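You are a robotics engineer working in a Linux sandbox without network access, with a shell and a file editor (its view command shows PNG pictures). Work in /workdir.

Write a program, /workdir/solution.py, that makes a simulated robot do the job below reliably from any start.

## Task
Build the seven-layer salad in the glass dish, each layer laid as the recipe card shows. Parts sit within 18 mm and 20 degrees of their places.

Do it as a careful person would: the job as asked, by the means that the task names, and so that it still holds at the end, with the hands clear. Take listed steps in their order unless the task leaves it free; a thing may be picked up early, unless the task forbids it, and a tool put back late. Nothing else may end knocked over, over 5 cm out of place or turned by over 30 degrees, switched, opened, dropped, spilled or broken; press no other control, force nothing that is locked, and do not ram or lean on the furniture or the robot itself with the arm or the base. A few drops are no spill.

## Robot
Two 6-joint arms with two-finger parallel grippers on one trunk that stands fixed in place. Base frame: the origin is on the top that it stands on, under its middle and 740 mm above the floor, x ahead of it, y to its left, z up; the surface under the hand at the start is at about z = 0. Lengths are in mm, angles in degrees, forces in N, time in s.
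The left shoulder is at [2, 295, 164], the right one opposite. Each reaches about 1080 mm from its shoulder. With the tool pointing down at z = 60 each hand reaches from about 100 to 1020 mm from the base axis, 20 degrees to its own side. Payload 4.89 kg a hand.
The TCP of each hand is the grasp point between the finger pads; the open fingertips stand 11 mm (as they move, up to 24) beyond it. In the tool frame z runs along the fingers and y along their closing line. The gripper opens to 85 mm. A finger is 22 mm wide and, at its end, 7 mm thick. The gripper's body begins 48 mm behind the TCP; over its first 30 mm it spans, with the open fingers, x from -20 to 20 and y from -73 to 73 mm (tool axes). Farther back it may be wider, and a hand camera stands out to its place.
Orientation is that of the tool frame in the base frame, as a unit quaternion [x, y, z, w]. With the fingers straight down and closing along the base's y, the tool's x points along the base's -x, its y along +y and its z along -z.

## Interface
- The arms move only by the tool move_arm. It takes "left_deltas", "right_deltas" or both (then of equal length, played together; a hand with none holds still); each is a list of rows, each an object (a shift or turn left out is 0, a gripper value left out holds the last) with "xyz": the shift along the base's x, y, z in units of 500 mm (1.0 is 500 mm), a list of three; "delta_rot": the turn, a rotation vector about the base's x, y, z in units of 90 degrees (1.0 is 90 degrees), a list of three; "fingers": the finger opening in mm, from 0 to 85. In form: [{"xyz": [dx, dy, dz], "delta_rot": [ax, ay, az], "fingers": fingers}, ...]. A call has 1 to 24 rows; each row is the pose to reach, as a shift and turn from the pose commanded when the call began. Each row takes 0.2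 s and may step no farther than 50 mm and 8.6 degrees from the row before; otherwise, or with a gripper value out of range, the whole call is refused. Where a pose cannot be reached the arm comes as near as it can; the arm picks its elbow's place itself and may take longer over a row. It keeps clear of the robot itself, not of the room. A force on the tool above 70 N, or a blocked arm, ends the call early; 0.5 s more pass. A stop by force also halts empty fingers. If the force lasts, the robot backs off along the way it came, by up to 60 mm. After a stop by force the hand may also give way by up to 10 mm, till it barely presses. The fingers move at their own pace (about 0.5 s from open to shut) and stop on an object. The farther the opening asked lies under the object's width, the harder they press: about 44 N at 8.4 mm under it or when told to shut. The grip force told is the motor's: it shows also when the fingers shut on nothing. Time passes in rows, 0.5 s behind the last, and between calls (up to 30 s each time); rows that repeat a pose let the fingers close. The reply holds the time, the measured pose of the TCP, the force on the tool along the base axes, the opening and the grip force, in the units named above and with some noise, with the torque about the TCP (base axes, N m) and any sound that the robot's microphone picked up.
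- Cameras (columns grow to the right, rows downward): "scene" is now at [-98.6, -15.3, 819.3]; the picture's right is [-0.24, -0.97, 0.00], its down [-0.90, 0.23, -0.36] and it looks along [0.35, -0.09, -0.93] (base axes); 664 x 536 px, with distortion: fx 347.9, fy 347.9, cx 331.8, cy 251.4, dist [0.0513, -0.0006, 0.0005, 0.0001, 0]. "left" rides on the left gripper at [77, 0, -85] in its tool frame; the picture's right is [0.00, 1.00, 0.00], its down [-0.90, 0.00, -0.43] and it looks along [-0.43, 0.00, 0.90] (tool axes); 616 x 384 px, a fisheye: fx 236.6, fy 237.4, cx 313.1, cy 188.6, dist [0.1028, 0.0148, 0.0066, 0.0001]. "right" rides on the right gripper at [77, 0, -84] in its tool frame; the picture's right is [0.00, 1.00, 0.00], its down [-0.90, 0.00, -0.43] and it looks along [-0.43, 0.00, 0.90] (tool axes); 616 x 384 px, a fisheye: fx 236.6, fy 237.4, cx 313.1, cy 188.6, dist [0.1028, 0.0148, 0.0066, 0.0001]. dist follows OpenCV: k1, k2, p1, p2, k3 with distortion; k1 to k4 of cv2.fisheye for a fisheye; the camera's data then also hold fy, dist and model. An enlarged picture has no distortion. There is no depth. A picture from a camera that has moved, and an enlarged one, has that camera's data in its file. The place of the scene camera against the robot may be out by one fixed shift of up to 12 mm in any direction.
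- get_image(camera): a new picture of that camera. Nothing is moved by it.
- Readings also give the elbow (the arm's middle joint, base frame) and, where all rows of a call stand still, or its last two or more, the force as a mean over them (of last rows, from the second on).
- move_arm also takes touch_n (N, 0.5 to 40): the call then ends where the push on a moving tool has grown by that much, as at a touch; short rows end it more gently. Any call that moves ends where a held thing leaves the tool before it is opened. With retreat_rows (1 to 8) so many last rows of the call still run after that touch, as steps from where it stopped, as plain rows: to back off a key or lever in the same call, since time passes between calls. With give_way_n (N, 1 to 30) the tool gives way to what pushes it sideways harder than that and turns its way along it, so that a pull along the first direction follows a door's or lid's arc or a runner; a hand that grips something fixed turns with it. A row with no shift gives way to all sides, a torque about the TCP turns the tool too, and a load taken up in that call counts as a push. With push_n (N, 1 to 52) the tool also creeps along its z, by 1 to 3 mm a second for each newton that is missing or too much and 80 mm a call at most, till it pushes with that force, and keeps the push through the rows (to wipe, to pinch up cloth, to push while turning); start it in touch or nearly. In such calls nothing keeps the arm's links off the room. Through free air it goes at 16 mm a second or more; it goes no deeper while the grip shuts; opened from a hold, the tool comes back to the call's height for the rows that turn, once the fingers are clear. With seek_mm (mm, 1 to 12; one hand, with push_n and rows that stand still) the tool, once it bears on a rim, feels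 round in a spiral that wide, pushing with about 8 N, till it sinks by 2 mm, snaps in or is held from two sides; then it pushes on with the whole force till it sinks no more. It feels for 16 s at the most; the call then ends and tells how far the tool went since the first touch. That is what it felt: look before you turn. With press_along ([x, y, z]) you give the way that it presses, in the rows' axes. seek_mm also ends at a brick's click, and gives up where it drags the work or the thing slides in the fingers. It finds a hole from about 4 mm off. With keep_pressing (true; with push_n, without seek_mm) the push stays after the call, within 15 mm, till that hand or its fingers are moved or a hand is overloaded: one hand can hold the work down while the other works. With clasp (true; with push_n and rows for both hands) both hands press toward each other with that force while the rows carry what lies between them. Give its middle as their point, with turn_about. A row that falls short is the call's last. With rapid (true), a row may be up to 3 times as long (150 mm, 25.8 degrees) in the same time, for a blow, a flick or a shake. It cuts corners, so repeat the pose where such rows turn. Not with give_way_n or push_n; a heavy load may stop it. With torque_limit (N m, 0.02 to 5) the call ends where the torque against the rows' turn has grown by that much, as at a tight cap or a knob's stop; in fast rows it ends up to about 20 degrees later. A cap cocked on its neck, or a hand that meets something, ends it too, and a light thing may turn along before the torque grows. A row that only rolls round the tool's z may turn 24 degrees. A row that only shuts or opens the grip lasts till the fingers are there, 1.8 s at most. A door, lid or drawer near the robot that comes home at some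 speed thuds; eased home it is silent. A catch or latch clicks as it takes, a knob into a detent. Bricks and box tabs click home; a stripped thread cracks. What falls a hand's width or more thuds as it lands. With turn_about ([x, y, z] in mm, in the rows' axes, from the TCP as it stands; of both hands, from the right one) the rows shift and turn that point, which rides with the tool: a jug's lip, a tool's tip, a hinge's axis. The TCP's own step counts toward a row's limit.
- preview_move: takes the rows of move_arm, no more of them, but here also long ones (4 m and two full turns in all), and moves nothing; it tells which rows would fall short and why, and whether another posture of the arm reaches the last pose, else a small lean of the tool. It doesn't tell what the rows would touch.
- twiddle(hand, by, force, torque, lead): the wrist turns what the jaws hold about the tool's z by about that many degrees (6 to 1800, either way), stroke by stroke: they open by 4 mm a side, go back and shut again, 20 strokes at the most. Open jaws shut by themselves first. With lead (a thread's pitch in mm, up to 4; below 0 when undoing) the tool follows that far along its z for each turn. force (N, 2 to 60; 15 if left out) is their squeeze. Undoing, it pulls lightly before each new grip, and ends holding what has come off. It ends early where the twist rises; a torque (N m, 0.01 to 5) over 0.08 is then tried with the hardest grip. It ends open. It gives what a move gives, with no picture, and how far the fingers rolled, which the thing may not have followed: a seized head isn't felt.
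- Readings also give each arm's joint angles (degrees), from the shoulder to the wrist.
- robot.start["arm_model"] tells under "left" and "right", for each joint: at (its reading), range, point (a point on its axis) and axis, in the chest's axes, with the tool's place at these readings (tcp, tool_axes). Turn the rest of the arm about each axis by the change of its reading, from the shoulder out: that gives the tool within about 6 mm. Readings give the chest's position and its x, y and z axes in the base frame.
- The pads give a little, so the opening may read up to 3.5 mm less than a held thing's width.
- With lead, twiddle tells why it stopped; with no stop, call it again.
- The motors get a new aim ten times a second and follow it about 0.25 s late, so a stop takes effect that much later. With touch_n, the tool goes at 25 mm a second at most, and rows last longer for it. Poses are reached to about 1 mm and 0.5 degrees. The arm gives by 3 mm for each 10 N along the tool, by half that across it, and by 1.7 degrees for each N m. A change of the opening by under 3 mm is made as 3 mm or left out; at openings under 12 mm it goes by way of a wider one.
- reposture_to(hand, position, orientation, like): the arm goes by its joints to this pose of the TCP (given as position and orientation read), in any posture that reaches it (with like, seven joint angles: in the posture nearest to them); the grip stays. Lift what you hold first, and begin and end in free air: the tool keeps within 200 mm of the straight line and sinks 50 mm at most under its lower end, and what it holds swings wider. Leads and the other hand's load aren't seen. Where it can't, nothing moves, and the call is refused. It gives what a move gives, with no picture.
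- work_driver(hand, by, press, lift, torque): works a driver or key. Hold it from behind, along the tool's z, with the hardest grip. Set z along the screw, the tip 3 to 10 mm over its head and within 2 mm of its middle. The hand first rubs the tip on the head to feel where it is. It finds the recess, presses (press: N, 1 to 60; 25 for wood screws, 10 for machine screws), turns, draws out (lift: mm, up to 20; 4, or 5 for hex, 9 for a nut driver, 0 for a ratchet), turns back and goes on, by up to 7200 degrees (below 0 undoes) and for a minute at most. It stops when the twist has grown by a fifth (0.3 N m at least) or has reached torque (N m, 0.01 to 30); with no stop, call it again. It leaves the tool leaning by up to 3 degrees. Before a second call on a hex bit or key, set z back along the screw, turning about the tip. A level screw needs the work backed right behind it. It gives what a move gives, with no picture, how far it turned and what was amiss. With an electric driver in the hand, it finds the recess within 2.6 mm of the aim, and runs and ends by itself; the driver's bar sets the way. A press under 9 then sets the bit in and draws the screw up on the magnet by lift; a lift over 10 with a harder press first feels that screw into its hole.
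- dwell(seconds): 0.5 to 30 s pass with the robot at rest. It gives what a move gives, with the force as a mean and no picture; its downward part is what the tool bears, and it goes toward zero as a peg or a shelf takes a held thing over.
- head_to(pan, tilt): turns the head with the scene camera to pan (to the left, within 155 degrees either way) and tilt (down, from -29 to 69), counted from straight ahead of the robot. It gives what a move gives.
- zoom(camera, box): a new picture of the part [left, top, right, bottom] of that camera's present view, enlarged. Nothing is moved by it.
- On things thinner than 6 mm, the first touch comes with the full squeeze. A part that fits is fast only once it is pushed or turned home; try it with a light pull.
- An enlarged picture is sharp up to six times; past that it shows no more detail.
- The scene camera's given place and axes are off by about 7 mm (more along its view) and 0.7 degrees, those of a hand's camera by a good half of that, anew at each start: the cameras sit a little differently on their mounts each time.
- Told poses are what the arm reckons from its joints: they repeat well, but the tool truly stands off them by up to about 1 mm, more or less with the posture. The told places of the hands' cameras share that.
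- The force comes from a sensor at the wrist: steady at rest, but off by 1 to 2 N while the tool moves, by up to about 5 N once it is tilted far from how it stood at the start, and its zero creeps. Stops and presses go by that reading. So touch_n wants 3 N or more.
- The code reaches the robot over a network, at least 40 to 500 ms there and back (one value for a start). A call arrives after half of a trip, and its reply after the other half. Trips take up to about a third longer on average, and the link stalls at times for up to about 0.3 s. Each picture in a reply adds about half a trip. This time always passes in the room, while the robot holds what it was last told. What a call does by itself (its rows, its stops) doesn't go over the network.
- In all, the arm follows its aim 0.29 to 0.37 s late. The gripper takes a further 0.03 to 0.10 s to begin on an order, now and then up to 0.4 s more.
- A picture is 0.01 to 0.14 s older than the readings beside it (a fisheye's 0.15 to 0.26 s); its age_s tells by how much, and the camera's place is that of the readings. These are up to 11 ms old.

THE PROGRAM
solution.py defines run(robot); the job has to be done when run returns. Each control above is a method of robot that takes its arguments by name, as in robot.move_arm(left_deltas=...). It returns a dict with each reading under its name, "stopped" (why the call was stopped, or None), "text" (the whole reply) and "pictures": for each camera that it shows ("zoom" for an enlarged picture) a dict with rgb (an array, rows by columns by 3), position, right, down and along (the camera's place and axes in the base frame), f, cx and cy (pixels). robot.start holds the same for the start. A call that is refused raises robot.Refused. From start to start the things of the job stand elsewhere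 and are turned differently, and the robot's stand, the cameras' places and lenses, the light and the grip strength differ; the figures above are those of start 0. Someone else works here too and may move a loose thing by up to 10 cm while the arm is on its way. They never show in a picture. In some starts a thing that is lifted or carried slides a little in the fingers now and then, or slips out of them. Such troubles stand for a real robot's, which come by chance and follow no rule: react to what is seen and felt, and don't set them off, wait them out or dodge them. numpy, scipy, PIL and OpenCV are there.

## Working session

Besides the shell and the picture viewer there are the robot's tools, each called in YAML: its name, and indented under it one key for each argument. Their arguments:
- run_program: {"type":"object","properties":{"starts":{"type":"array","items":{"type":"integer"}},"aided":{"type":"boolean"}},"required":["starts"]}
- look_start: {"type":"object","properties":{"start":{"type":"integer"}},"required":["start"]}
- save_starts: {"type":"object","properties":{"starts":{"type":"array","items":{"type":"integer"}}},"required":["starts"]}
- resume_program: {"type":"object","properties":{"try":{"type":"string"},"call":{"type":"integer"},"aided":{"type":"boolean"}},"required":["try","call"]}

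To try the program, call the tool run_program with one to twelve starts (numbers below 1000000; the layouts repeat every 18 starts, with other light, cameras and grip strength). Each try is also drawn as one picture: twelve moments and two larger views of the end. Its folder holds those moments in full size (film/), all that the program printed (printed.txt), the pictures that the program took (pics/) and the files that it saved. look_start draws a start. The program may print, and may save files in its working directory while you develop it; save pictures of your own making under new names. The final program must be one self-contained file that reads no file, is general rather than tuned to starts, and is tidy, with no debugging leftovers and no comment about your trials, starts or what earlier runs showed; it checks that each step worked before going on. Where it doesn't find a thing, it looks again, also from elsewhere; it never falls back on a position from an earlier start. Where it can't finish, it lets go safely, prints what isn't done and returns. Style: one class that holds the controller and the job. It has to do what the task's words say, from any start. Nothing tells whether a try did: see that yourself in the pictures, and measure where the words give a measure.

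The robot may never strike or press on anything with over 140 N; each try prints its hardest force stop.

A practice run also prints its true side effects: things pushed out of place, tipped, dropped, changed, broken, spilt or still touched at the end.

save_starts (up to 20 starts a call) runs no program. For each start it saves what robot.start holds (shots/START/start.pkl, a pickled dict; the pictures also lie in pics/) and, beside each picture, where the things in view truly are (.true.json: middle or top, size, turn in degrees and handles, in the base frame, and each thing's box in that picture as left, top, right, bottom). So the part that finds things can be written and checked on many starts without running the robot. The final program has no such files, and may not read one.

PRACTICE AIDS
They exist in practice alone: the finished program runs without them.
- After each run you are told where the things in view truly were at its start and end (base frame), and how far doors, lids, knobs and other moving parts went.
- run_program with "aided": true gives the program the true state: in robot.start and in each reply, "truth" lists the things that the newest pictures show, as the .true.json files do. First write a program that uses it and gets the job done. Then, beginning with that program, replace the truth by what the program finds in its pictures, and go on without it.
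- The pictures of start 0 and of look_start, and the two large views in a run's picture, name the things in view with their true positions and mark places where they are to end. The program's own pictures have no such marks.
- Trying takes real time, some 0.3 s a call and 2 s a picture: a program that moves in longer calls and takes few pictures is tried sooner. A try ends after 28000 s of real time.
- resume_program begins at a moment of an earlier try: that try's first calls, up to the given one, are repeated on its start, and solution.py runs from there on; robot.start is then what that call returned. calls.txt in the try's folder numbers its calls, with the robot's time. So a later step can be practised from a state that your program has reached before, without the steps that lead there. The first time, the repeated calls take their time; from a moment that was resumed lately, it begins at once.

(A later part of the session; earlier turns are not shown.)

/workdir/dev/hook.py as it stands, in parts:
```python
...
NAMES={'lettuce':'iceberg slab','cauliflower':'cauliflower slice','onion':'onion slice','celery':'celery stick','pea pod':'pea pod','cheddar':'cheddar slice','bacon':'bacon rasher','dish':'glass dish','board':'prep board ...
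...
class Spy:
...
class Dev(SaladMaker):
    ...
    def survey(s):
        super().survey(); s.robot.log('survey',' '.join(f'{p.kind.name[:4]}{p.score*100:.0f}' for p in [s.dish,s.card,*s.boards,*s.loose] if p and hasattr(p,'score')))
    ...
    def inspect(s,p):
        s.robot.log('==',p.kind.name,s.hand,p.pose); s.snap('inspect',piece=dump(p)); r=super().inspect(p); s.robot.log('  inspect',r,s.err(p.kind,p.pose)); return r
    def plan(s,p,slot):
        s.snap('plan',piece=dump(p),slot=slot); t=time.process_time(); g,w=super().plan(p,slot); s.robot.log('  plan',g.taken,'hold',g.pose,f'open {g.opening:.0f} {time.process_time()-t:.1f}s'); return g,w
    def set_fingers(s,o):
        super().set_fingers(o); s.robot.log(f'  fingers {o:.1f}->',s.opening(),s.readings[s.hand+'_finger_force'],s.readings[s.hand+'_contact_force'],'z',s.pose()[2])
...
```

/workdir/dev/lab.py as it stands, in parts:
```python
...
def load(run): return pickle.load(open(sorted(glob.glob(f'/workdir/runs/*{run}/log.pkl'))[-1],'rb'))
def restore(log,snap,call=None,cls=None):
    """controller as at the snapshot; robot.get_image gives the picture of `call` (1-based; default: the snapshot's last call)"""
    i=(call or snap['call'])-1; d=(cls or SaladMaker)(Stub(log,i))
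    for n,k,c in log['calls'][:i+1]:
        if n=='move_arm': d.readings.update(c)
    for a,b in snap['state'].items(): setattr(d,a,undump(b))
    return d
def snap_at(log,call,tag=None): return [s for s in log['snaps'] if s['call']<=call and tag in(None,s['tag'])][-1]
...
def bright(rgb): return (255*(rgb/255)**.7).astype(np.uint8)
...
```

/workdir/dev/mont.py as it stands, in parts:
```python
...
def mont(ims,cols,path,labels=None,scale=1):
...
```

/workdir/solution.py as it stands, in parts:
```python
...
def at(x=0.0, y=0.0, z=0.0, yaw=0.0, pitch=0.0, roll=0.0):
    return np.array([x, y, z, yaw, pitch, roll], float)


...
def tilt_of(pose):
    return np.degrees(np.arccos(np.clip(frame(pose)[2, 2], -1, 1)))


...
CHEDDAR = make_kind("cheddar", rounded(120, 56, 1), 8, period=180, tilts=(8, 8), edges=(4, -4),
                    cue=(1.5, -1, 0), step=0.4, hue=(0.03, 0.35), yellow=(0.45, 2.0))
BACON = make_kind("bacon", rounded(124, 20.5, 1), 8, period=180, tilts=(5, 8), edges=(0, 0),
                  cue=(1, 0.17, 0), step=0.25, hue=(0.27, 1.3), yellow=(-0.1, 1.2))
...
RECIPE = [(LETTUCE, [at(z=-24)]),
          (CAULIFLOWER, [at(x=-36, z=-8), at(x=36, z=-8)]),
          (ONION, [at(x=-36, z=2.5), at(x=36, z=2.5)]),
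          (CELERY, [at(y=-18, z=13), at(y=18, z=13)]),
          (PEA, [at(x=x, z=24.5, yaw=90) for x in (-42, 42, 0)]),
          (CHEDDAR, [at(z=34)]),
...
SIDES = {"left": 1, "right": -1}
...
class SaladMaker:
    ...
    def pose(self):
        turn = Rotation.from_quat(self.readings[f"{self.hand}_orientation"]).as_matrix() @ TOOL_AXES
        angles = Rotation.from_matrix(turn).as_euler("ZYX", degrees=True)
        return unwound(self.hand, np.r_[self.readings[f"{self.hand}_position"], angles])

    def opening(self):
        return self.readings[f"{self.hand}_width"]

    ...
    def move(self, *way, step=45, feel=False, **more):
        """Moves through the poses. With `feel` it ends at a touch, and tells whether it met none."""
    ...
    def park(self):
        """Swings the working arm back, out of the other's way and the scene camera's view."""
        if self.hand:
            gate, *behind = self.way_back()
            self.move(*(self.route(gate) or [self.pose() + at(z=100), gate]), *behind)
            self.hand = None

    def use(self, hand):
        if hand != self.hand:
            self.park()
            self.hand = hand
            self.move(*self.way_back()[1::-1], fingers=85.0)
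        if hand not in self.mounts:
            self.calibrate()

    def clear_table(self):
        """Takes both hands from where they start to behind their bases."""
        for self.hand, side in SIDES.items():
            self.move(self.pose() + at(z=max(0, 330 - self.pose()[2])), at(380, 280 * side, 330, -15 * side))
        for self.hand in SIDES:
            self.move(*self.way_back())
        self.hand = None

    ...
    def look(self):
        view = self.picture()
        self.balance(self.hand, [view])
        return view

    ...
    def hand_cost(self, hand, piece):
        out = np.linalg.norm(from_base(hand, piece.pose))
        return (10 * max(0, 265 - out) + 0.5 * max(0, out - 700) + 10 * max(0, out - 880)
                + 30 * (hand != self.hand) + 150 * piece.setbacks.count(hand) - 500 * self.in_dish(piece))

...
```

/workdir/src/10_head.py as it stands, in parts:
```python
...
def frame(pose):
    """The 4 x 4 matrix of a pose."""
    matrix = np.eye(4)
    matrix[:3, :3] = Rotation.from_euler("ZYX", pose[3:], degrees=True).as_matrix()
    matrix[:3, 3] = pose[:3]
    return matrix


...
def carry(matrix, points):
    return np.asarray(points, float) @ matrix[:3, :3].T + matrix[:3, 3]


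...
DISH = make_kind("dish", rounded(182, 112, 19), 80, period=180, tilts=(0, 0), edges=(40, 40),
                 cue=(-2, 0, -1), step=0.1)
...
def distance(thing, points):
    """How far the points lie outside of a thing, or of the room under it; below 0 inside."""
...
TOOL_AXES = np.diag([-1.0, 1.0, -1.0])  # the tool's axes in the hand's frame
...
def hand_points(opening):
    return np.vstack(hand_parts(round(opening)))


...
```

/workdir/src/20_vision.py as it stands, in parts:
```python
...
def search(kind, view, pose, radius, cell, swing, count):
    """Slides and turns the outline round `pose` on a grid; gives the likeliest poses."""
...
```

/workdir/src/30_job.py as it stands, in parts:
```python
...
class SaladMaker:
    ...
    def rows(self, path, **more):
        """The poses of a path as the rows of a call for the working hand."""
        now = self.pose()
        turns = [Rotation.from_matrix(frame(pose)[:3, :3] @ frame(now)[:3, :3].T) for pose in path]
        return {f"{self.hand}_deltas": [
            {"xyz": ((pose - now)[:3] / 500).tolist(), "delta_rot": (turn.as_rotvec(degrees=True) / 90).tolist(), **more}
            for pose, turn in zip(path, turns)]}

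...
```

View /workdir/runs/011_start1009/film.png

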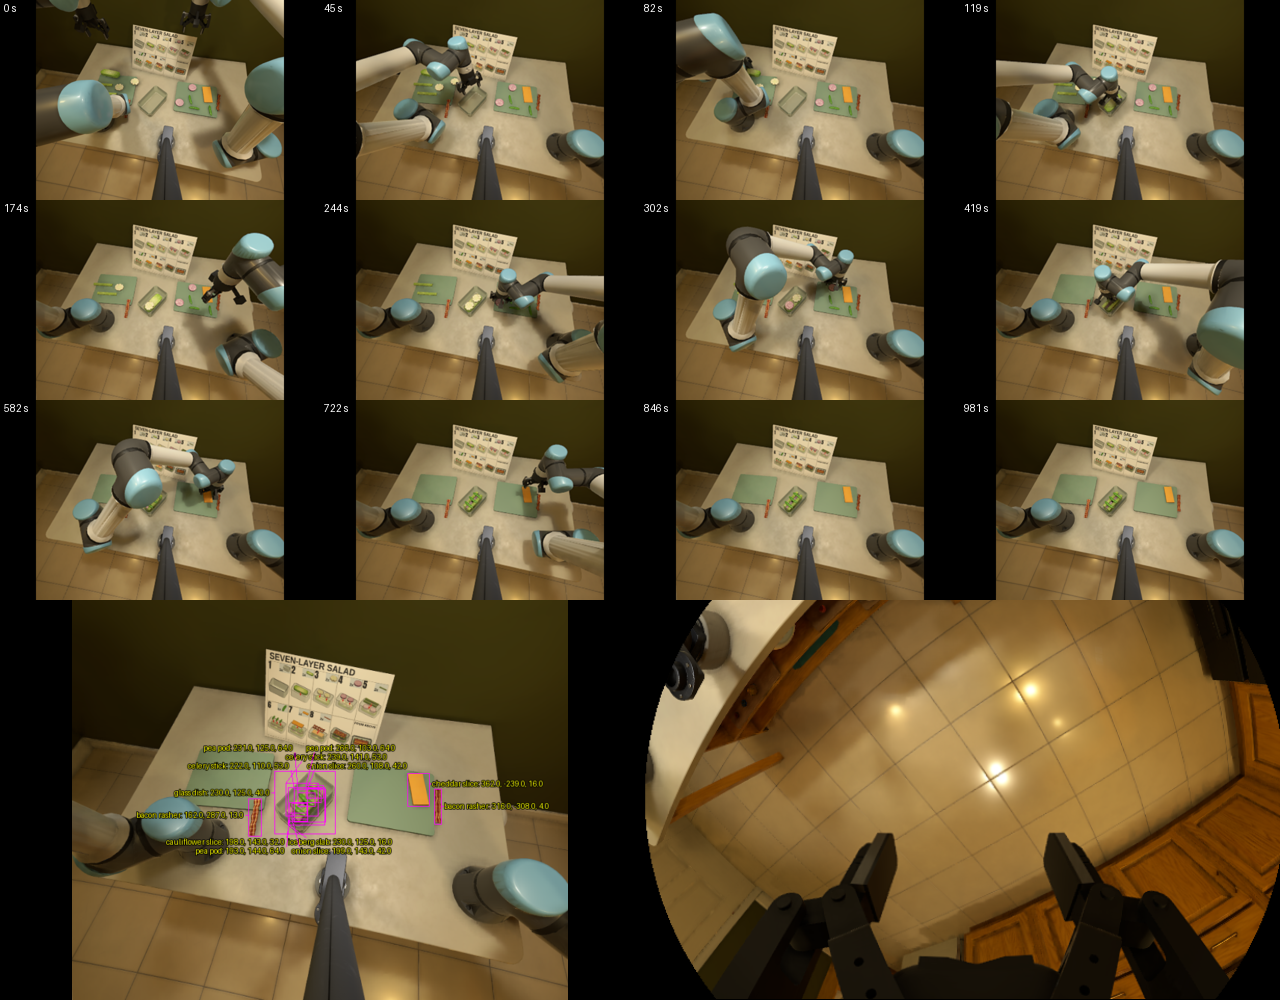

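```bash
cd /workdir && cat > dev/x_squeeze.py <<'EOF'

def run(robot):
    spy=Spy(robot); d=spy.d=Dev(spy); spy.inhand=None; d.snaps=[]
    x=[t for t in robot.start['truth'] if t['name']=='glass dish'][0]['centre'][0]
    mode=int(np.argmin(np.abs(np.array([174,292,295,259])-x)))
    seq={CHEDDAR.name:[[62,59,56,53,50],[62,59,56,53,50,47,44],[62,59,56,53,50,47,44,41,38,35],[51]][mode],
         BACON.name:[[26,23,20,17],[26,23,20,17,14],[26,23,20,17,14,11,8,5],[11.5]][mode]}
    d.clear_table(); d.survey(); print('mode',mode)
    for kind,slots in RECIPE[-2:]:
        hand,p=min(product(SIDES,[p for p in d.loose if p.kind is kind]),key=lambda c:d.hand_cost(*c)+20*tilt_of(c[1].pose)+20*abs(c[1].pose[2]-16))
        d.use(hand); d.inspect(p); g,way=d.plan(p,slots[0]); d.move(*way,fingers=float(g.opening)); d.move(g.taken+at(z=0.7),step=5,feel=True)
        out=[]
        for o in seq[kind.name]:
            d.set_fingers(o); r=robot.dwell(seconds=0.5); out.append(f"{o}:{d.opening()}/{r[hand+'_width']}/{r[hand+'_finger_force']}")
        print(kind.name,*out); v=d.look()
        try:
            d.move(d.pose()+at(z=15),step=8); d.move(d.pose()+at(z=90),step=30); d.look(); P=d.pose(); d.move(P+at(y=100,yaw=40),P); d.look()
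            print('  carried',d.opening(),d.readings[hand+'_finger_force'],d.readings[hand+'_contact_force'],[(t['centre'],t['tilt']) for t in spy.truth if t['name']==NAMES[kind.name]])
        except RuntimeError as e: print(e)
        d.move(g.taken+at(z=2),step=5,feel=True); d.set_fingers(g.opening); d.move(d.pose()+at(z=100)); d.look()
    d.park()
EOF
cat src/*.py dev/hook.py dev/x_squeeze.py > solution.py
```

```text
(no output)
```

run_program:
  starts: [1012,1013,1008,1015]
  aided: true

```text
start 1012: the program ran to its end; ended at 155 s after 101 calls; force stops 0; side effects: none; picture: runs/012_start1012/film.png
truly, at the start (base frame, mm): glass dish middle [174.0, -84.0, 40.0], turned 1.0 degrees; iceberg slab middle [356.0, 306.0, 21.0], turned 147.0 degrees; cauliflower slice middle [313.0, 80.0, 18.0], turned 156.0 degrees; cauliflower slice middle [198.0, 82.0, 18.0], turned -52.0 degrees; onion slice middle [373.0, -252.0, 17.0], turned -122.0 degrees; onion slice middle [246.0, -215.0, 13.0], turned -18.0 degrees; celery stick middle [253.0, 235.0, 18.0], turned -81.0 degrees; celery stick middle [200.0, 220.0, 18.0], turned -79.0 degrees; pea pod middle [191.0, -349.0, 18.0], turned -97.0 degrees; pea pod middle [218.0, -429.0, 18.0], turned 20.0 degrees; pea pod middle [238.0, -505.0, 18.0], turned 62.0 degrees; cheddar slice middle [352.0, -377.0, 16.0], turned -118.0 degrees; bacon rasher middle [269.0, -410.0, 16.0], turned -90.0 degrees; bacon rasher middle [76.0, 209.0, 4.0], turned 110.0 degrees; recipe card middle [537.0, -70.0, 133.0], turned -86.0 degrees
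truly, at the end (base frame, mm): glass dish middle [174.0, -84.0, 40.0], turned 1.0 degrees; iceberg slab middle [356.0, 306.0, 21.0], turned 147.0 degrees; cauliflower slice middle [313.0, 80.0, 18.0], turned 156.0 degrees; cauliflower slice middle [198.0, 82.0, 18.0], turned -52.0 degrees; onion slice middle [373.0, -252.0, 17.0], turned -122.0 degrees; onion slice middle [246.0, -214.0, 13.0], turned -18.0 degrees; celery stick middle [253.0, 235.0, 18.0], turned -81.0 degrees; celery stick middle [200.0, 220.0, 18.0], turned -79.0 degrees; pea pod middle [191.0, -349.0, 18.0], turned -97.0 degrees; pea pod middle [218.0, -429.0, 18.0], turned 20.0 degrees; pea pod middle [238.0, -505.0, 18.0], turned 62.0 degrees; cheddar slice middle [352.0, -377.0, 16.0], turned -119.0 degrees; bacon rasher middle [270.0, -409.0, 16.0], turned -90.0 degrees; bacon rasher middle [76.0, 209.0, 4.0], turned 110.0 degrees
mode 0
cheddar 62:62.1/62.1/0.2 59:59.2/59.2/0.0 56:56.0/56.0/0.1 53:52.8/52.8/1.3 50:50.4/50.4/2.7
  carried 50.4 1.6 [-0.2, 0.1, -0.8] [([351.0, -377.0, 120.0], 0)]
bacon 26:25.9/25.9/0.0 23:23.2/23.2/0.1 20:20.8/20.8/1.0 17:20.0/20.0/11.7
  carried 20.0 11.4 [0.6, 0.9, -0.6] [([271.0, -410.0, 121.0], 0), ([76.0, 209.0, 4.0], 0)]

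start 1013: the program crashed; ended at 54 s after 72 calls; force stops 0; side effects: none; picture: runs/012_start1013/film.png
truly, at the start (base frame, mm): glass dish middle [292.0, -61.0, 40.0], turned 15.0 degrees; iceberg slab middle [439.0, 307.0, 22.0], turned 82.0 degrees; cauliflower slice middle [429.0, 73.0, 18.0], turned 50.0 degrees; cauliflower slice middle [241.0, 93.0, 18.0], turned -104.0 degrees; onion slice middle [402.0, -239.0, 17.0], turned -67.0 degrees; onion slice middle [265.0, -278.0, 17.0], turned 141.0 degrees; celery stick middle [351.0, 118.0, 18.0], turned -94.0 degrees; celery stick middle [266.0, 229.0, 18.0], turned 75.0 degrees; pea pod middle [256.0, -345.0, 18.0], turned -102.0 degrees; pea pod middle [416.0, -378.0, 18.0], turned 15.0 degrees; pea pod middle [262.0, -483.0, 18.0], turned -8.0 degrees; cheddar slice middle [419.0, -491.0, 16.0], turned 145.0 degrees; bacon rasher middle [329.0, -412.0, 16.0], turned -95.0 degrees; bacon rasher middle [49.0, 250.0, 4.0], turned -52.0 degrees; recipe card middle [594.0, -39.0, 133.0], turned -92.0 degrees; prep board middle [327.0, -366.0, 6.0], turned -96.0 degrees
truly, at the end (base frame, mm): glass dish middle [292.0, -61.0, 40.0], turned 15.0 degrees; iceberg slab middle [439.0, 307.0, 22.0], turned 82.0 degrees; cauliflower slice middle [429.0, 73.0, 18.0], turned 50.0 degrees; cauliflower slice middle [241.0, 93.0, 18.0], turned -104.0 degrees; onion slice middle [402.0, -239.0, 17.0], turned -67.0 degrees; onion slice middle [265.0, -278.0, 17.0], turned 141.0 degrees; celery stick middle [351.0, 118.0, 18.0], turned -94.0 degrees; celery stick middle [266.0, 229.0, 18.0], turned 75.0 degrees; pea pod middle [256.0, -345.0, 18.0], turned -102.0 degrees; pea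 pod middle [416.0, -378.0, 18.0], turned 15.0 degrees; pea pod middle [262.0, -483.0, 18.0], turned -8.0 degrees; cheddar slice middle [419.0, -491.0, 16.0], turned 145.0 degrees; bacon rasher middle [329.0, -412.0, 16.0], turned -95.0 degrees; bacon rasher middle [49.0, 250.0, 4.0], turned -52.0 degrees; prep board middle [327.0, -366.0, 6.0], turned -96.0 degrees; recipe card middle [594.0, -39.0, 133.0], turned -92.0 degrees
mode 1
Traceback (most recent call last):
  File "solution.py", line 1162, in run
    d.use(hand); d.inspect(p); g,way=d.plan(p,slots[0]); d.move(*way,fingers=float(g.opening)); d.move(g.taken+at(z=0.7),step=5,feel=True)
                                     ~~~~~~^^^^^^^^^^^^
  File "solution.py", line 1119, in plan
    s.snap('plan',piece=dump(p),slot=slot); t=time.process_time(); g,w=super().plan(p,slot); s.robot.log('  plan',g.taken,'hold',g.pose,f'open {g.opening:.0f} {time.process_time()-t:.1f}s'); return g,w
                                                                       ~~~~~~~~~~~~^^^^^^^^
  File "solution.py", line 901, in plan
    raise RuntimeError(f"the {self.hand} hand has no free grip on the {piece.kind.name}")
RuntimeError: the right hand has no free grip on the cheddar

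start 1008: the program ran to its end; ended at 172 s after 106 calls; force stops 0; side effects: salad cheddar1 broken; picture: runs/012_start1008/film.png
truly, at the start (base frame, mm): glass dish middle [295.0, -99.0, 40.0], turned 160.0 degrees; iceberg slab middle [421.0, 281.0, 22.0], turned -70.0 degrees; cauliflower slice middle [370.0, 52.0, 18.0], turned 67.0 degrees; cauliflower slice middle [271.0, 56.0, 18.0], turned -111.0 degrees; onion slice middle [422.0, -232.0, 17.0], turned 1.0 degrees; onion slice middle [261.0, -249.0, 17.0], turned 60.0 degrees; celery stick middle [315.0, 193.0, 18.0], turned -91.0 degrees; celery stick middle [274.0, 277.0, 18.0], turned -89.0 degrees; pea pod middle [401.0, -441.0, 18.0], turned 177.0 degrees; pea pod middle [236.0, -374.0, 18.0], turned -57.0 degrees; pea pod middle [244.0, -458.0, 18.0], turned -80.0 degrees; cheddar slice middle [416.0, -329.0, 16.0], turned 160.0 degrees; bacon rasher middle [323.0, -410.0, 16.0], turned -89.0 degrees; bacon rasher middle [167.0, 154.0, 12.0], turned -172.0 degrees; recipe card middle [587.0, -51.0, 133.0], turned -94.0 degrees; prep board middle [319.0, 169.0, 6.0], turned -90.0 degrees
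truly, at the end (base frame, mm): glass dish middle [295.0, -99.0, 40.0], turned 160.0 degrees; iceberg slab middle [421.0, 281.0, 22.0], turned -70.0 degrees; cauliflower slice middle [370.0, 52.0, 18.0], turned 67.0 degrees; cauliflower slice middle [271.0, 56.0, 18.0], turned -111.0 degrees; onion slice middle [422.0, -232.0, 17.0], turned 1.0 degrees; onion slice middle [261.0, -249.0, 17.0], turned 60.0 degrees; celery stick middle [315.0, 193.0, 18.0], turned -91.0 degrees; celery stick middle [274.0, 277.0, 18.0], turned -89.0 degrees; pea pod middle [401.0, -441.0, 18.0], turned 177.0 degrees; pea pod middle [236.0, -374.0, 18.0], turned -57.0 degrees; pea pod middle [244.0, -458.0, 18.0], turned -80.0 degrees; cheddar slice middle [415.0, -328.0, 16.0], turned 159.0 degrees; bacon rasher middle [332.0, -313.0, 16.0], turned -89.0 degrees; bacon rasher middle [167.0, 154.0, 12.0], turned -172.0 degrees
mode 2
cheddar 62:61.9/61.9/0.0 59:59.2/59.2/0.1 56:56.1/56.1/0.0 53:53.1/53.1/0.9 50:50.8/50.8/2.3 47:48.3/48.1/3.6 44:45.6/45.6/3.7 41:42.8/42.8/7.2 38:40.3/40.3/7.0 35:37.6/37.6/9.7
  carried 37.2 9.1 [-0.2, 0.2, -0.8] [([417.0, -329.0, 119.0], 0)]
bacon 26:26.0/26.0/0.2 23:22.9/22.9/0.1 20:19.9/19.9/0.0 17:16.8/16.8/0.1 14:14.1/14.1/0.0 11:10.7/10.7/0.1 8:7.1/7.1/0.1 5:4.8/4.8/0.1
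  carried 4.8 0.1 [-0.2, 0.3, -0.2] [([332.0, -313.0, 16.0], 0), ([167.0, 154.0, 12.0], 7)]

start 1015: the program crashed; ended at 109 s after 67 calls; force stops 0; side effects: salad bacon2 is still touched; picture: runs/012_start1015/film.png
truly, at the start (base frame, mm): glass dish middle [259.0, -26.0, 40.0], turned -10.0 degrees; iceberg slab middle [427.0, 229.0, 22.0], turned -67.0 degrees; cauliflower slice middle [414.0, 93.0, 18.0], turned 77.0 degrees; cauliflower slice middle [285.0, 136.0, 18.0], turned 10.0 degrees; onion slice middle [399.0, -187.0, 17.0], turned 141.0 degrees; onion slice middle [225.0, -207.0, 17.0], turned 97.0 degrees; celery stick middle [338.0, 257.0, 18.0], turned -91.0 degrees; celery stick middle [270.0, 333.0, 18.0], turned -107.0 degrees; pea pod middle [246.0, -296.0, 18.0], turned -96.0 degrees; pea pod middle [263.0, -347.0, 18.0], turned -76.0 degrees; pea pod middle [322.0, -231.0, 18.0], turned 179.0 degrees; cheddar slice middle [399.0, -355.0, 16.0], turned -91.0 degrees; bacon rasher middle [272.0, -460.0, 12.0], turned 7.0 degrees; bacon rasher middle [177.0, 287.0, 11.0], turned 45.0 degrees; recipe card middle [594.0, -45.0, 133.0], turned -90.0 degrees; prep board middle [319.0, -310.0, 6.0], turned -90.0 degrees
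truly, at the end (base frame, mm): glass dish middle [259.0, -26.0, 40.0], turned -10.0 degrees; iceberg slab middle [427.0, 229.0, 22.0], turned -67.0 degrees; cauliflower slice middle [414.0, 93.0, 18.0], turned 77.0 degrees; cauliflower slice middle [285.0, 136.0, 18.0], turned 10.0 degrees; onion slice middle [399.0, -187.0, 17.0], turned 141.0 degrees; onion slice middle [225.0, -207.0, 17.0], turned 97.0 degrees; celery stick middle [338.0, 257.0, 18.0], turned -91.0 degrees; celery stick middle [270.0, 333.0, 18.0], turned -107.0 degrees; pea pod middle [246.0, -296.0, 18.0], turned -96.0 degrees; pea pod middle [263.0, -347.0, 18.0], turned -76.0 degrees; pea pod middle [322.0, -231.0, 18.0], turned 179.0 degrees; cheddar slice middle [399.0, -355.0, 16.0], turned -91.0 degrees; bacon rasher middle [272.0, -460.0, 12.0], turned 7.0 degrees; bacon rasher middle [176.0, 370.0, 109.0], turned 77.0 degrees; prep board middle [329.0, 209.0, 6.0], turned -90.0 degrees
mode 3
cheddar 51:52.1/52.1/1.4
  carried 51.6 1.6 [0.5, -0.2, -1.0] [([398.0, -355.0, 121.0], 0)]
bacon 11.5:19.7/19.7/18.8
the right arm fell short
Traceback (most recent call last):
  File "solution.py", line 1171, in run
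    d.move(g.taken+at(z=2),step=5,feel=True); d.set_fingers(g.opening); d.move(d.pose()+at(z=100)); d.look()
    ~~~~~~^^^^^^^^^^^^^^^^^^^^^^^^^^^^^^^^^^
  File "solution.py", line 535, in move
    self.readings.update(self.robot.move_arm(**self.rows(path[first:first + 21], **more), **guard))
                         ~~~~~~~~~~~~~~~~~~~^^^^^^^^^^^^^^^^^^^^^^^^^^^^^^^^^^^^^^^^^^^^^^^^^^^^^^
  File "solution.py", line 1075, in f
    r=getattr(s.r,n)(**k); s.t=r.get('time_s',s.t)
Refused: row 1 steps farther than a row can; nothing moved
```

```bash
cd /workdir && tail -6 runs/012_start1015/calls.txt | cut -c1-300; tail -5 runs/012_start1013/calls.txt | cut -c1-300; grep -h "preview:\|move:" runs/011_*/trace.txt | cut -c12-200 | sed 's/[0-9.-]\+/N/g' | sort | uniq -c | sort -rn | head -12
```

```text
61 101.0 s get_image
62 102.7 s move_arm
63 104.6 s move_arm
64 105.0 s get_image
65 107.2 s move_arm
66 108.8 s move_arm
68 53.2 s preview_move
69 53.4 s preview_move
70 53.5 s preview_move
71 53.6 s preview_move
72 53.8 s preview_move
      6     preview: left hand would fall short: row N, N, N (row N: the arm would meet the other arm; short by N mm and N degrees; another posture of the arm reaches
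      6     preview: left hand would fall short: row N (row N: the arm would meet the other arm; short by N mm and N degrees; another posture of the arm reaches the l
      5     preview: right hand would fall short: row N, N (row N: the arm would meet the robot's body; short by N mm and N degrees; another posture of the arm reac
      5     move: stopped in row N (right hand): the held thing left the tool; the commanded pose is now the measured one [] {'left_contact_force': [N, N, N], 'right_contact_force': [N, N
      4     preview: right hand would fall short: row N, N (row N: the arm would meet the other arm; short by N mm and N degrees; no clear posture reaches the last po
      3     preview: right hand would fall short: row N, N, N (row N: the arm would meet the robot's body; short by N mm and N degrees; another posture of the arm r
      3     move: stopped in row N (right hand): the force on the tool changed by as much as was asked; the commanded pose now lies on the row's line, as far along as the tool got [] {'left_contact
      2     preview: right hand would fall short: row N, N (row N: the arm would meet the robot's body; short by N mm and N degrees; another posture of the arm rea
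      2     preview: right hand would fall short: row N (row N: the arm would meet the other arm; short by N mm and N degrees; no clear posture reaches the last pose 
      2     preview: left hand would fall short: row N, N, N, N, N, N (row N: joint N at its end (N is at the shoulder); short by N mm and N degrees; another posture
      2     preview: left hand would fall short: row N, N, N, N, N (row N: joint N at its end (N is at the shoulder); short by N mm and N degrees; another posture of 
      2     preview: left hand would fall short: row N, N, N, N (row N: the arm would meet the other arm; short by N mm and N degrees; another posture of the arm re
```

```bash
cd /workdir && python3 - <<'EOF'
import pickle
for run in ('003_start3','004_start17','005_start17','006_start17','007_start3'):
    t=open(f'/workdir/runs/{run}/printed.txt').read()
    import re
    for m in list(re.finditer(r'[^\n]*(commanded|fell short|could not|cannot)[^\n]*',t))[:3]: print(run,m.group(0)[:330])
EOF
cat > dev/v3.py <<'EOF'
from lab import *
run=sys.argv[1]; calls=list(map(int,sys.argv[2:])); log=load(run); ims=[]
for call in calls:
    sn=snap_at(log,call); d=restore(log,sn,call); v=d.look(); im=bright(d.robot.rgb).copy()
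    ims.append(im)
mont(ims,3,'/workdir/tmp/a.png',calls)
EOF
cd dev; python3 - <<'EOF'
from lab import *
for run,a,b in (('011_start1009',24,46),('011_start1010',106,145)):
    log=load(run); print(run,[i+1 for i,(n,k,c) in enumerate(log['calls']) if n=='get_image' and a<=i<=b])
EOF
sed -n '/== cauliflower right .250/,/laid/p' ../runs/011_start1010/trace.txt | grep -v "prep board" | cut -c1-330
```

```text
003_start3 STOP stopped in row 9 (left hand): the force on the tool changed by as much as was asked; the commanded pose now lies on the row's line, as far along as the tool got
003_start3 85 [289.0, 4.7, 85.3] 85.1 [-0.4, 0.0, 1.4] stopped in row 9 (left hand): the force on the tool changed by as much as was asked; the commanded pose now lies on the row's line, as far along as the tool got
003_start3 STOP stopped in row 16 (left hand): the force on the tool changed by as much as was asked; the commanded pose now lies on the row's line, as far along as the tool got
011_start1009 [27, 30, 33, 41, 44, 47]
011_start1010 [109, 112, 115, 125, 128, 131, 136, 139, 142]
 106   142 == cauliflower right [250.1 131.5  15.   13.7   0.1  -1.1]
 112   147   inspect True at [246.2 134.8  18.   12.3  -0.    0. ] ERR [ 0.2 -0.2  0. ] yaw -0.7 tilt 0/0
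 113   147   plan [ 246.2  134.8   35.6 -167.7    0.    -0. ] hold [ -0.    0.  -17.6 180.    0.   -0. ] open 60 0.1s
 117   153     move: stopped in row 7 (right hand): the force on the tool changed by as much as was asked; the commanded pose now lies on the row's line, as far along as the tool got [] {'left_contact_force': [0.1, -0.5, 0.3], 'right_contact_force': [-0.2, -0.3, 0.5]}
 117   153   SETBACK RuntimeError('a finger met something beside the cauliflower')
 122   168 == cauliflower left [246.2 134.8  18.   12.3  -0.    0. ]
 128   173   inspect True at [246.  134.8  18.   13.4  -0.    0. ] ERR [-0.  -0.2  0. ] yaw 0.4 tilt 0/0
 129   173   plan [246.4 134.9  36.2  13.4 -12.    0. ] hold [ -4.2   0.  -17.7   0.   12.   -0. ] open 66 0.1s
 132   178     move: stopped in row 8 (left hand): the force on the tool changed by as much as was asked; the commanded pose now lies on the row's line, as far along as the tool got [] {'left_contact_force': [0.0, -0.8, 0.6], 'right_contact_force': [0.2, 0.0, 0.2]}
 132   178   SETBACK RuntimeError('a finger met something beside the cauliflower')
 133   180 == cauliflower left [246.  134.8  18.   13.4  -0.    0. ]
 139   184   inspect True at [246.1 134.7  18.   13.6  -0.   -0. ] ERR [ 0.1 -0.3  0. ] yaw 0.6 tilt 0/0
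 140   184   plan [246.1 134.7  35.6  13.6  -0.   -0. ] hold [  0.    0.  -17.6  -0.    0.    0. ] open 60 0.1s
 145   192   fingers 45.5-> 51.7 16.8 [-0.8, 0.3, 3.0] z 36.8
 148   195   held [  0.    0.  -17.6  -0.    0.    0. ] sup 0.32 w 51.7 f 17.3  ERR [ 0.4 -0.2  1.2] yaw 0.4 tilt 0/0
 152   197   held [  0.    0.  -17.6  -0.    0.    0. ] sup 0.35 w 51.7 f 17.5  ERR [0.2 0.1 1.3] yaw 0.2 tilt 0/1
 152   197   dish True sup 0.96 at [342.8  20.   40.    4.    0.    0. ] ERR [-0.2 -0.   0. ] yaw -0.0 tilt 0/0
 156   203   held [  0.    0.  -17.6  -0.    0.    0. ] sup 0.35 w 51.7 f 16.6  ERR [0.8 0.1 1.4] yaw 0.7 tilt 0/0
 158   207   fingers 59.5-> 59.7 0.1 [-0.3, -1.5, 0.6] z 58.5
 163   212   dish True sup 0.92 at [342.7  19.9  40.    4.    0.    0. ] ERR [-0.3 -0.1  0. ] yaw 0.0 tilt 0/0
 163   212   laid [-36.   -0.1  -1.3]  ERR [-0.2 -0.7  0. ] yaw 0.7 tilt 0/0
```

```bash
cd /workdir/dev && python3 - <<'EOF'
from lab import *
ims=[];L=[]
for run,calls in (('011_start1009',(27,30,33)),('011_start1010',(112,115,131))):
    log=load(run)
    for call in calls:
        d=restore(log,snap_at(log,call),call); d.look(); ims.append(bright(d.robot.rgb)); L.append(call)
mont(ims,3,'/workdir/tmp/a.png',L)
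log=load('011_start1010')
for i in (115,116,131):
    n,k,c=log['calls'][i]; h='right' if i<120 else 'left'; print(i+1,n,c.get(h+'_position'),c.get(h+'_contact_force'),c.get(h+'_wrist_torque'),len(list(k.values())[0]),[(t['centre'],t['yaw']) for t in c['truth'] if t['name'] in('glass dish','cauliflower slice')])
EOF
```

```text
116 move_arm [245.9, 134.7, 48.3] [0.1, 0.4, 1.0] [-0.04, 0.04, 0.01] 8 [([342.0, 22.0, 40.0], -176.0), ([306.0, 19.0, 32.0], 2.0), ([246.0, 135.0, 18.0], 13.0)]
117 move_arm [246.6, 134.9, 38.8] [-0.2, -0.3, 0.5] [0.04, -0.01, 0.0] 7 [([342.0, 21.0, 40.0], -176.0), ([306.0, 18.0, 32.0], 2.0), ([246.0, 135.0, 18.0], 13.0)]
132 move_arm [243.8, 133.9, 51.9] [0.0, -0.8, 0.6] [0.08, 0.0, 0.03] 8 [([343.0, 20.0, 40.0], -176.0), ([307.0, 18.0, 32.0], 2.0), ([246.0, 135.0, 18.0], 13.0)]
```

View /workdir/tmp/a.png

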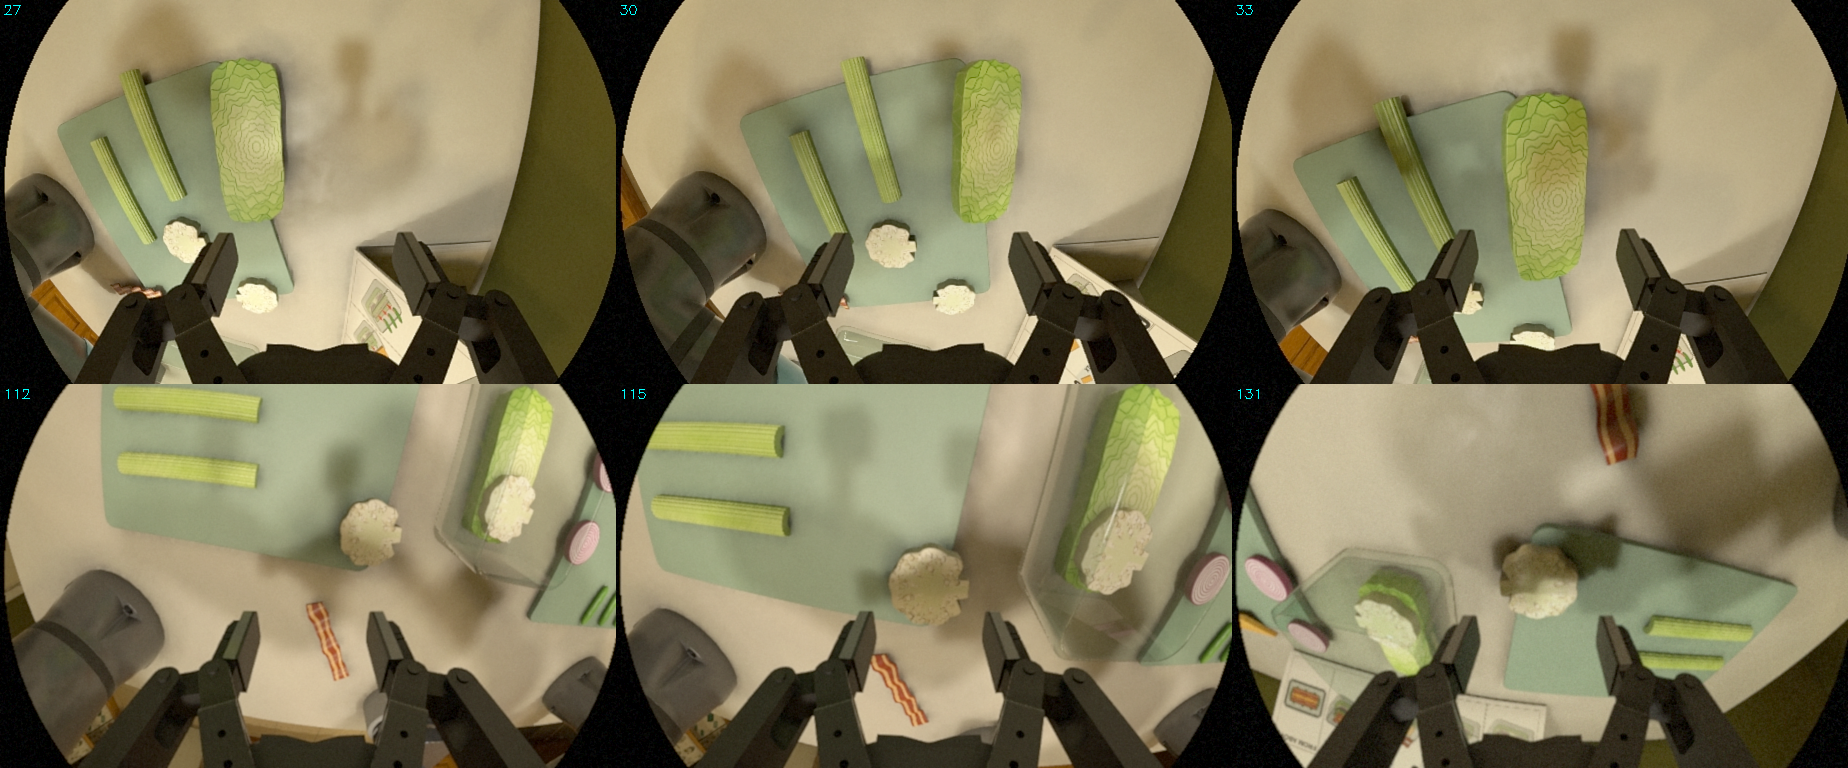

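```bash
cd /workdir/dev && python3 - <<'EOF'
from lab import *
D=[Record(kind=DISH,pose=at(342,22,40,4))]
for p,o in ((at(246.6,134.9,38.8,-167.7),60),(at(243.8,133.9,51.9,13.4,-12),66),(at(246.1,134.7,35.6,13.6),60)):
    P=carry(frame(p),hand_points(o)); d=distance(D[0],P); print(d.min(),hand_points(o)[d.argmin()],P[d.argmin()])
import re
for run in ('011_start1009','011_start1010','011_start1012','011_start1015'):
    log=load(run); R=dict(log['start']); seen=set()
    for i,(n,k,c) in enumerate(log['calls']):
        if n=='move_arm': R.update(c)
        if n=='preview_move' and 'every row' not in c['text']:
            h=list(k)[0][:-7]; rows=list(k.values())[0]; r=int(re.search(r'row (\d+)',c['text']).group(1))-1
            M=Rotation.from_rotvec(np.array(rows[r]['delta_rot'])*90,degrees=True).as_matrix()@Rotation.from_quat(R[h+'_orientation']).as_matrix()@TOOL_AXES
            p=np.r_[np.array(R[h+'_position'])+500*np.array(rows[r]['xyz']),Rotation.from_matrix(M).as_euler('ZYX',degrees=True)]
            key=tuple((p/25).round())
            if key in seen: continue
            seen.add(key); print(run[-4:],i+1,h[0],f'{r+1}/{len(rows)}',p.round().astype(int),re.search(r'\(row \d+: (.*?mm)',c['text']).group(1)[:70])
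EOF
```

```text
3.3975985589338236 [-6.7 62.2 43.3] [266.4  75.5  82.1]
4.390964074241973 [  4.7 -63.   31.5] [256.5  72.2  83.7]
2.934618271865375 [  6.7 -62.2  43.3] [267.2  75.8  78.9]
1009 267 r 2/2 [192 448 135  96   0   0] the arm would meet the other arm; short by 74.0 mm
1009 268 r 2/3 [192 448 150  96   0   0] the arm would meet the other arm; short by 64.0 mm
1009 270 r 3/3 [195 423 135 -84   0   0] the arm would meet the other arm; short by 36.0 mm
1009 271 r 3/4 [195 423 150 -84   0   0] the arm would meet the other arm; short by 28.0 mm
1012 299 l 2/6 [ 190 -349   38   -6    0    0] the arm would meet the other arm; short by 28.0 mm
1012 305 l 3/8 [ 190 -349   83  174    0    0] the arm would meet the other arm; short by 14.0 mm
1012 306 l 4/10 [ 190 -349  150  174    0    0] joint 6 at its end (1 is at the shoulder); short by 5.0 mm
1012 307 l 5/12 [280   0 230 174   0   0] joint 6 at its end (1 is at the shoulder); short by 2.0 mm
1012 311 l 1/6 [ 180 -348   84   -6  -12    0] the arm would meet the other arm; short by 10.0 mm
1012 341 l 1/1 [ 170 -443  135  -72    0    0] the arm would meet the other arm; short by 81.0 mm
1012 342 l 1/2 [ 170 -443  150  -72    0    0] the arm would meet the other arm; short by 71.0 mm
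1012 384 r 4/5 [174 -84 128 -89  12   0] the arm would meet the robot's body; short by 352.0 mm
1012 387 r 4/6 [ 206 -293  132   31   12    0] the arm would meet the robot's body; short by 145.0 mm
1012 390 r 4/5 [174 -85 128 -89  25   0] the arm would meet the robot's body; short by 300.0 mm
1012 403 r 2/4 [174 -85 150 -89  25   0] the arm would meet the robot's body; short by 329.0 mm
```

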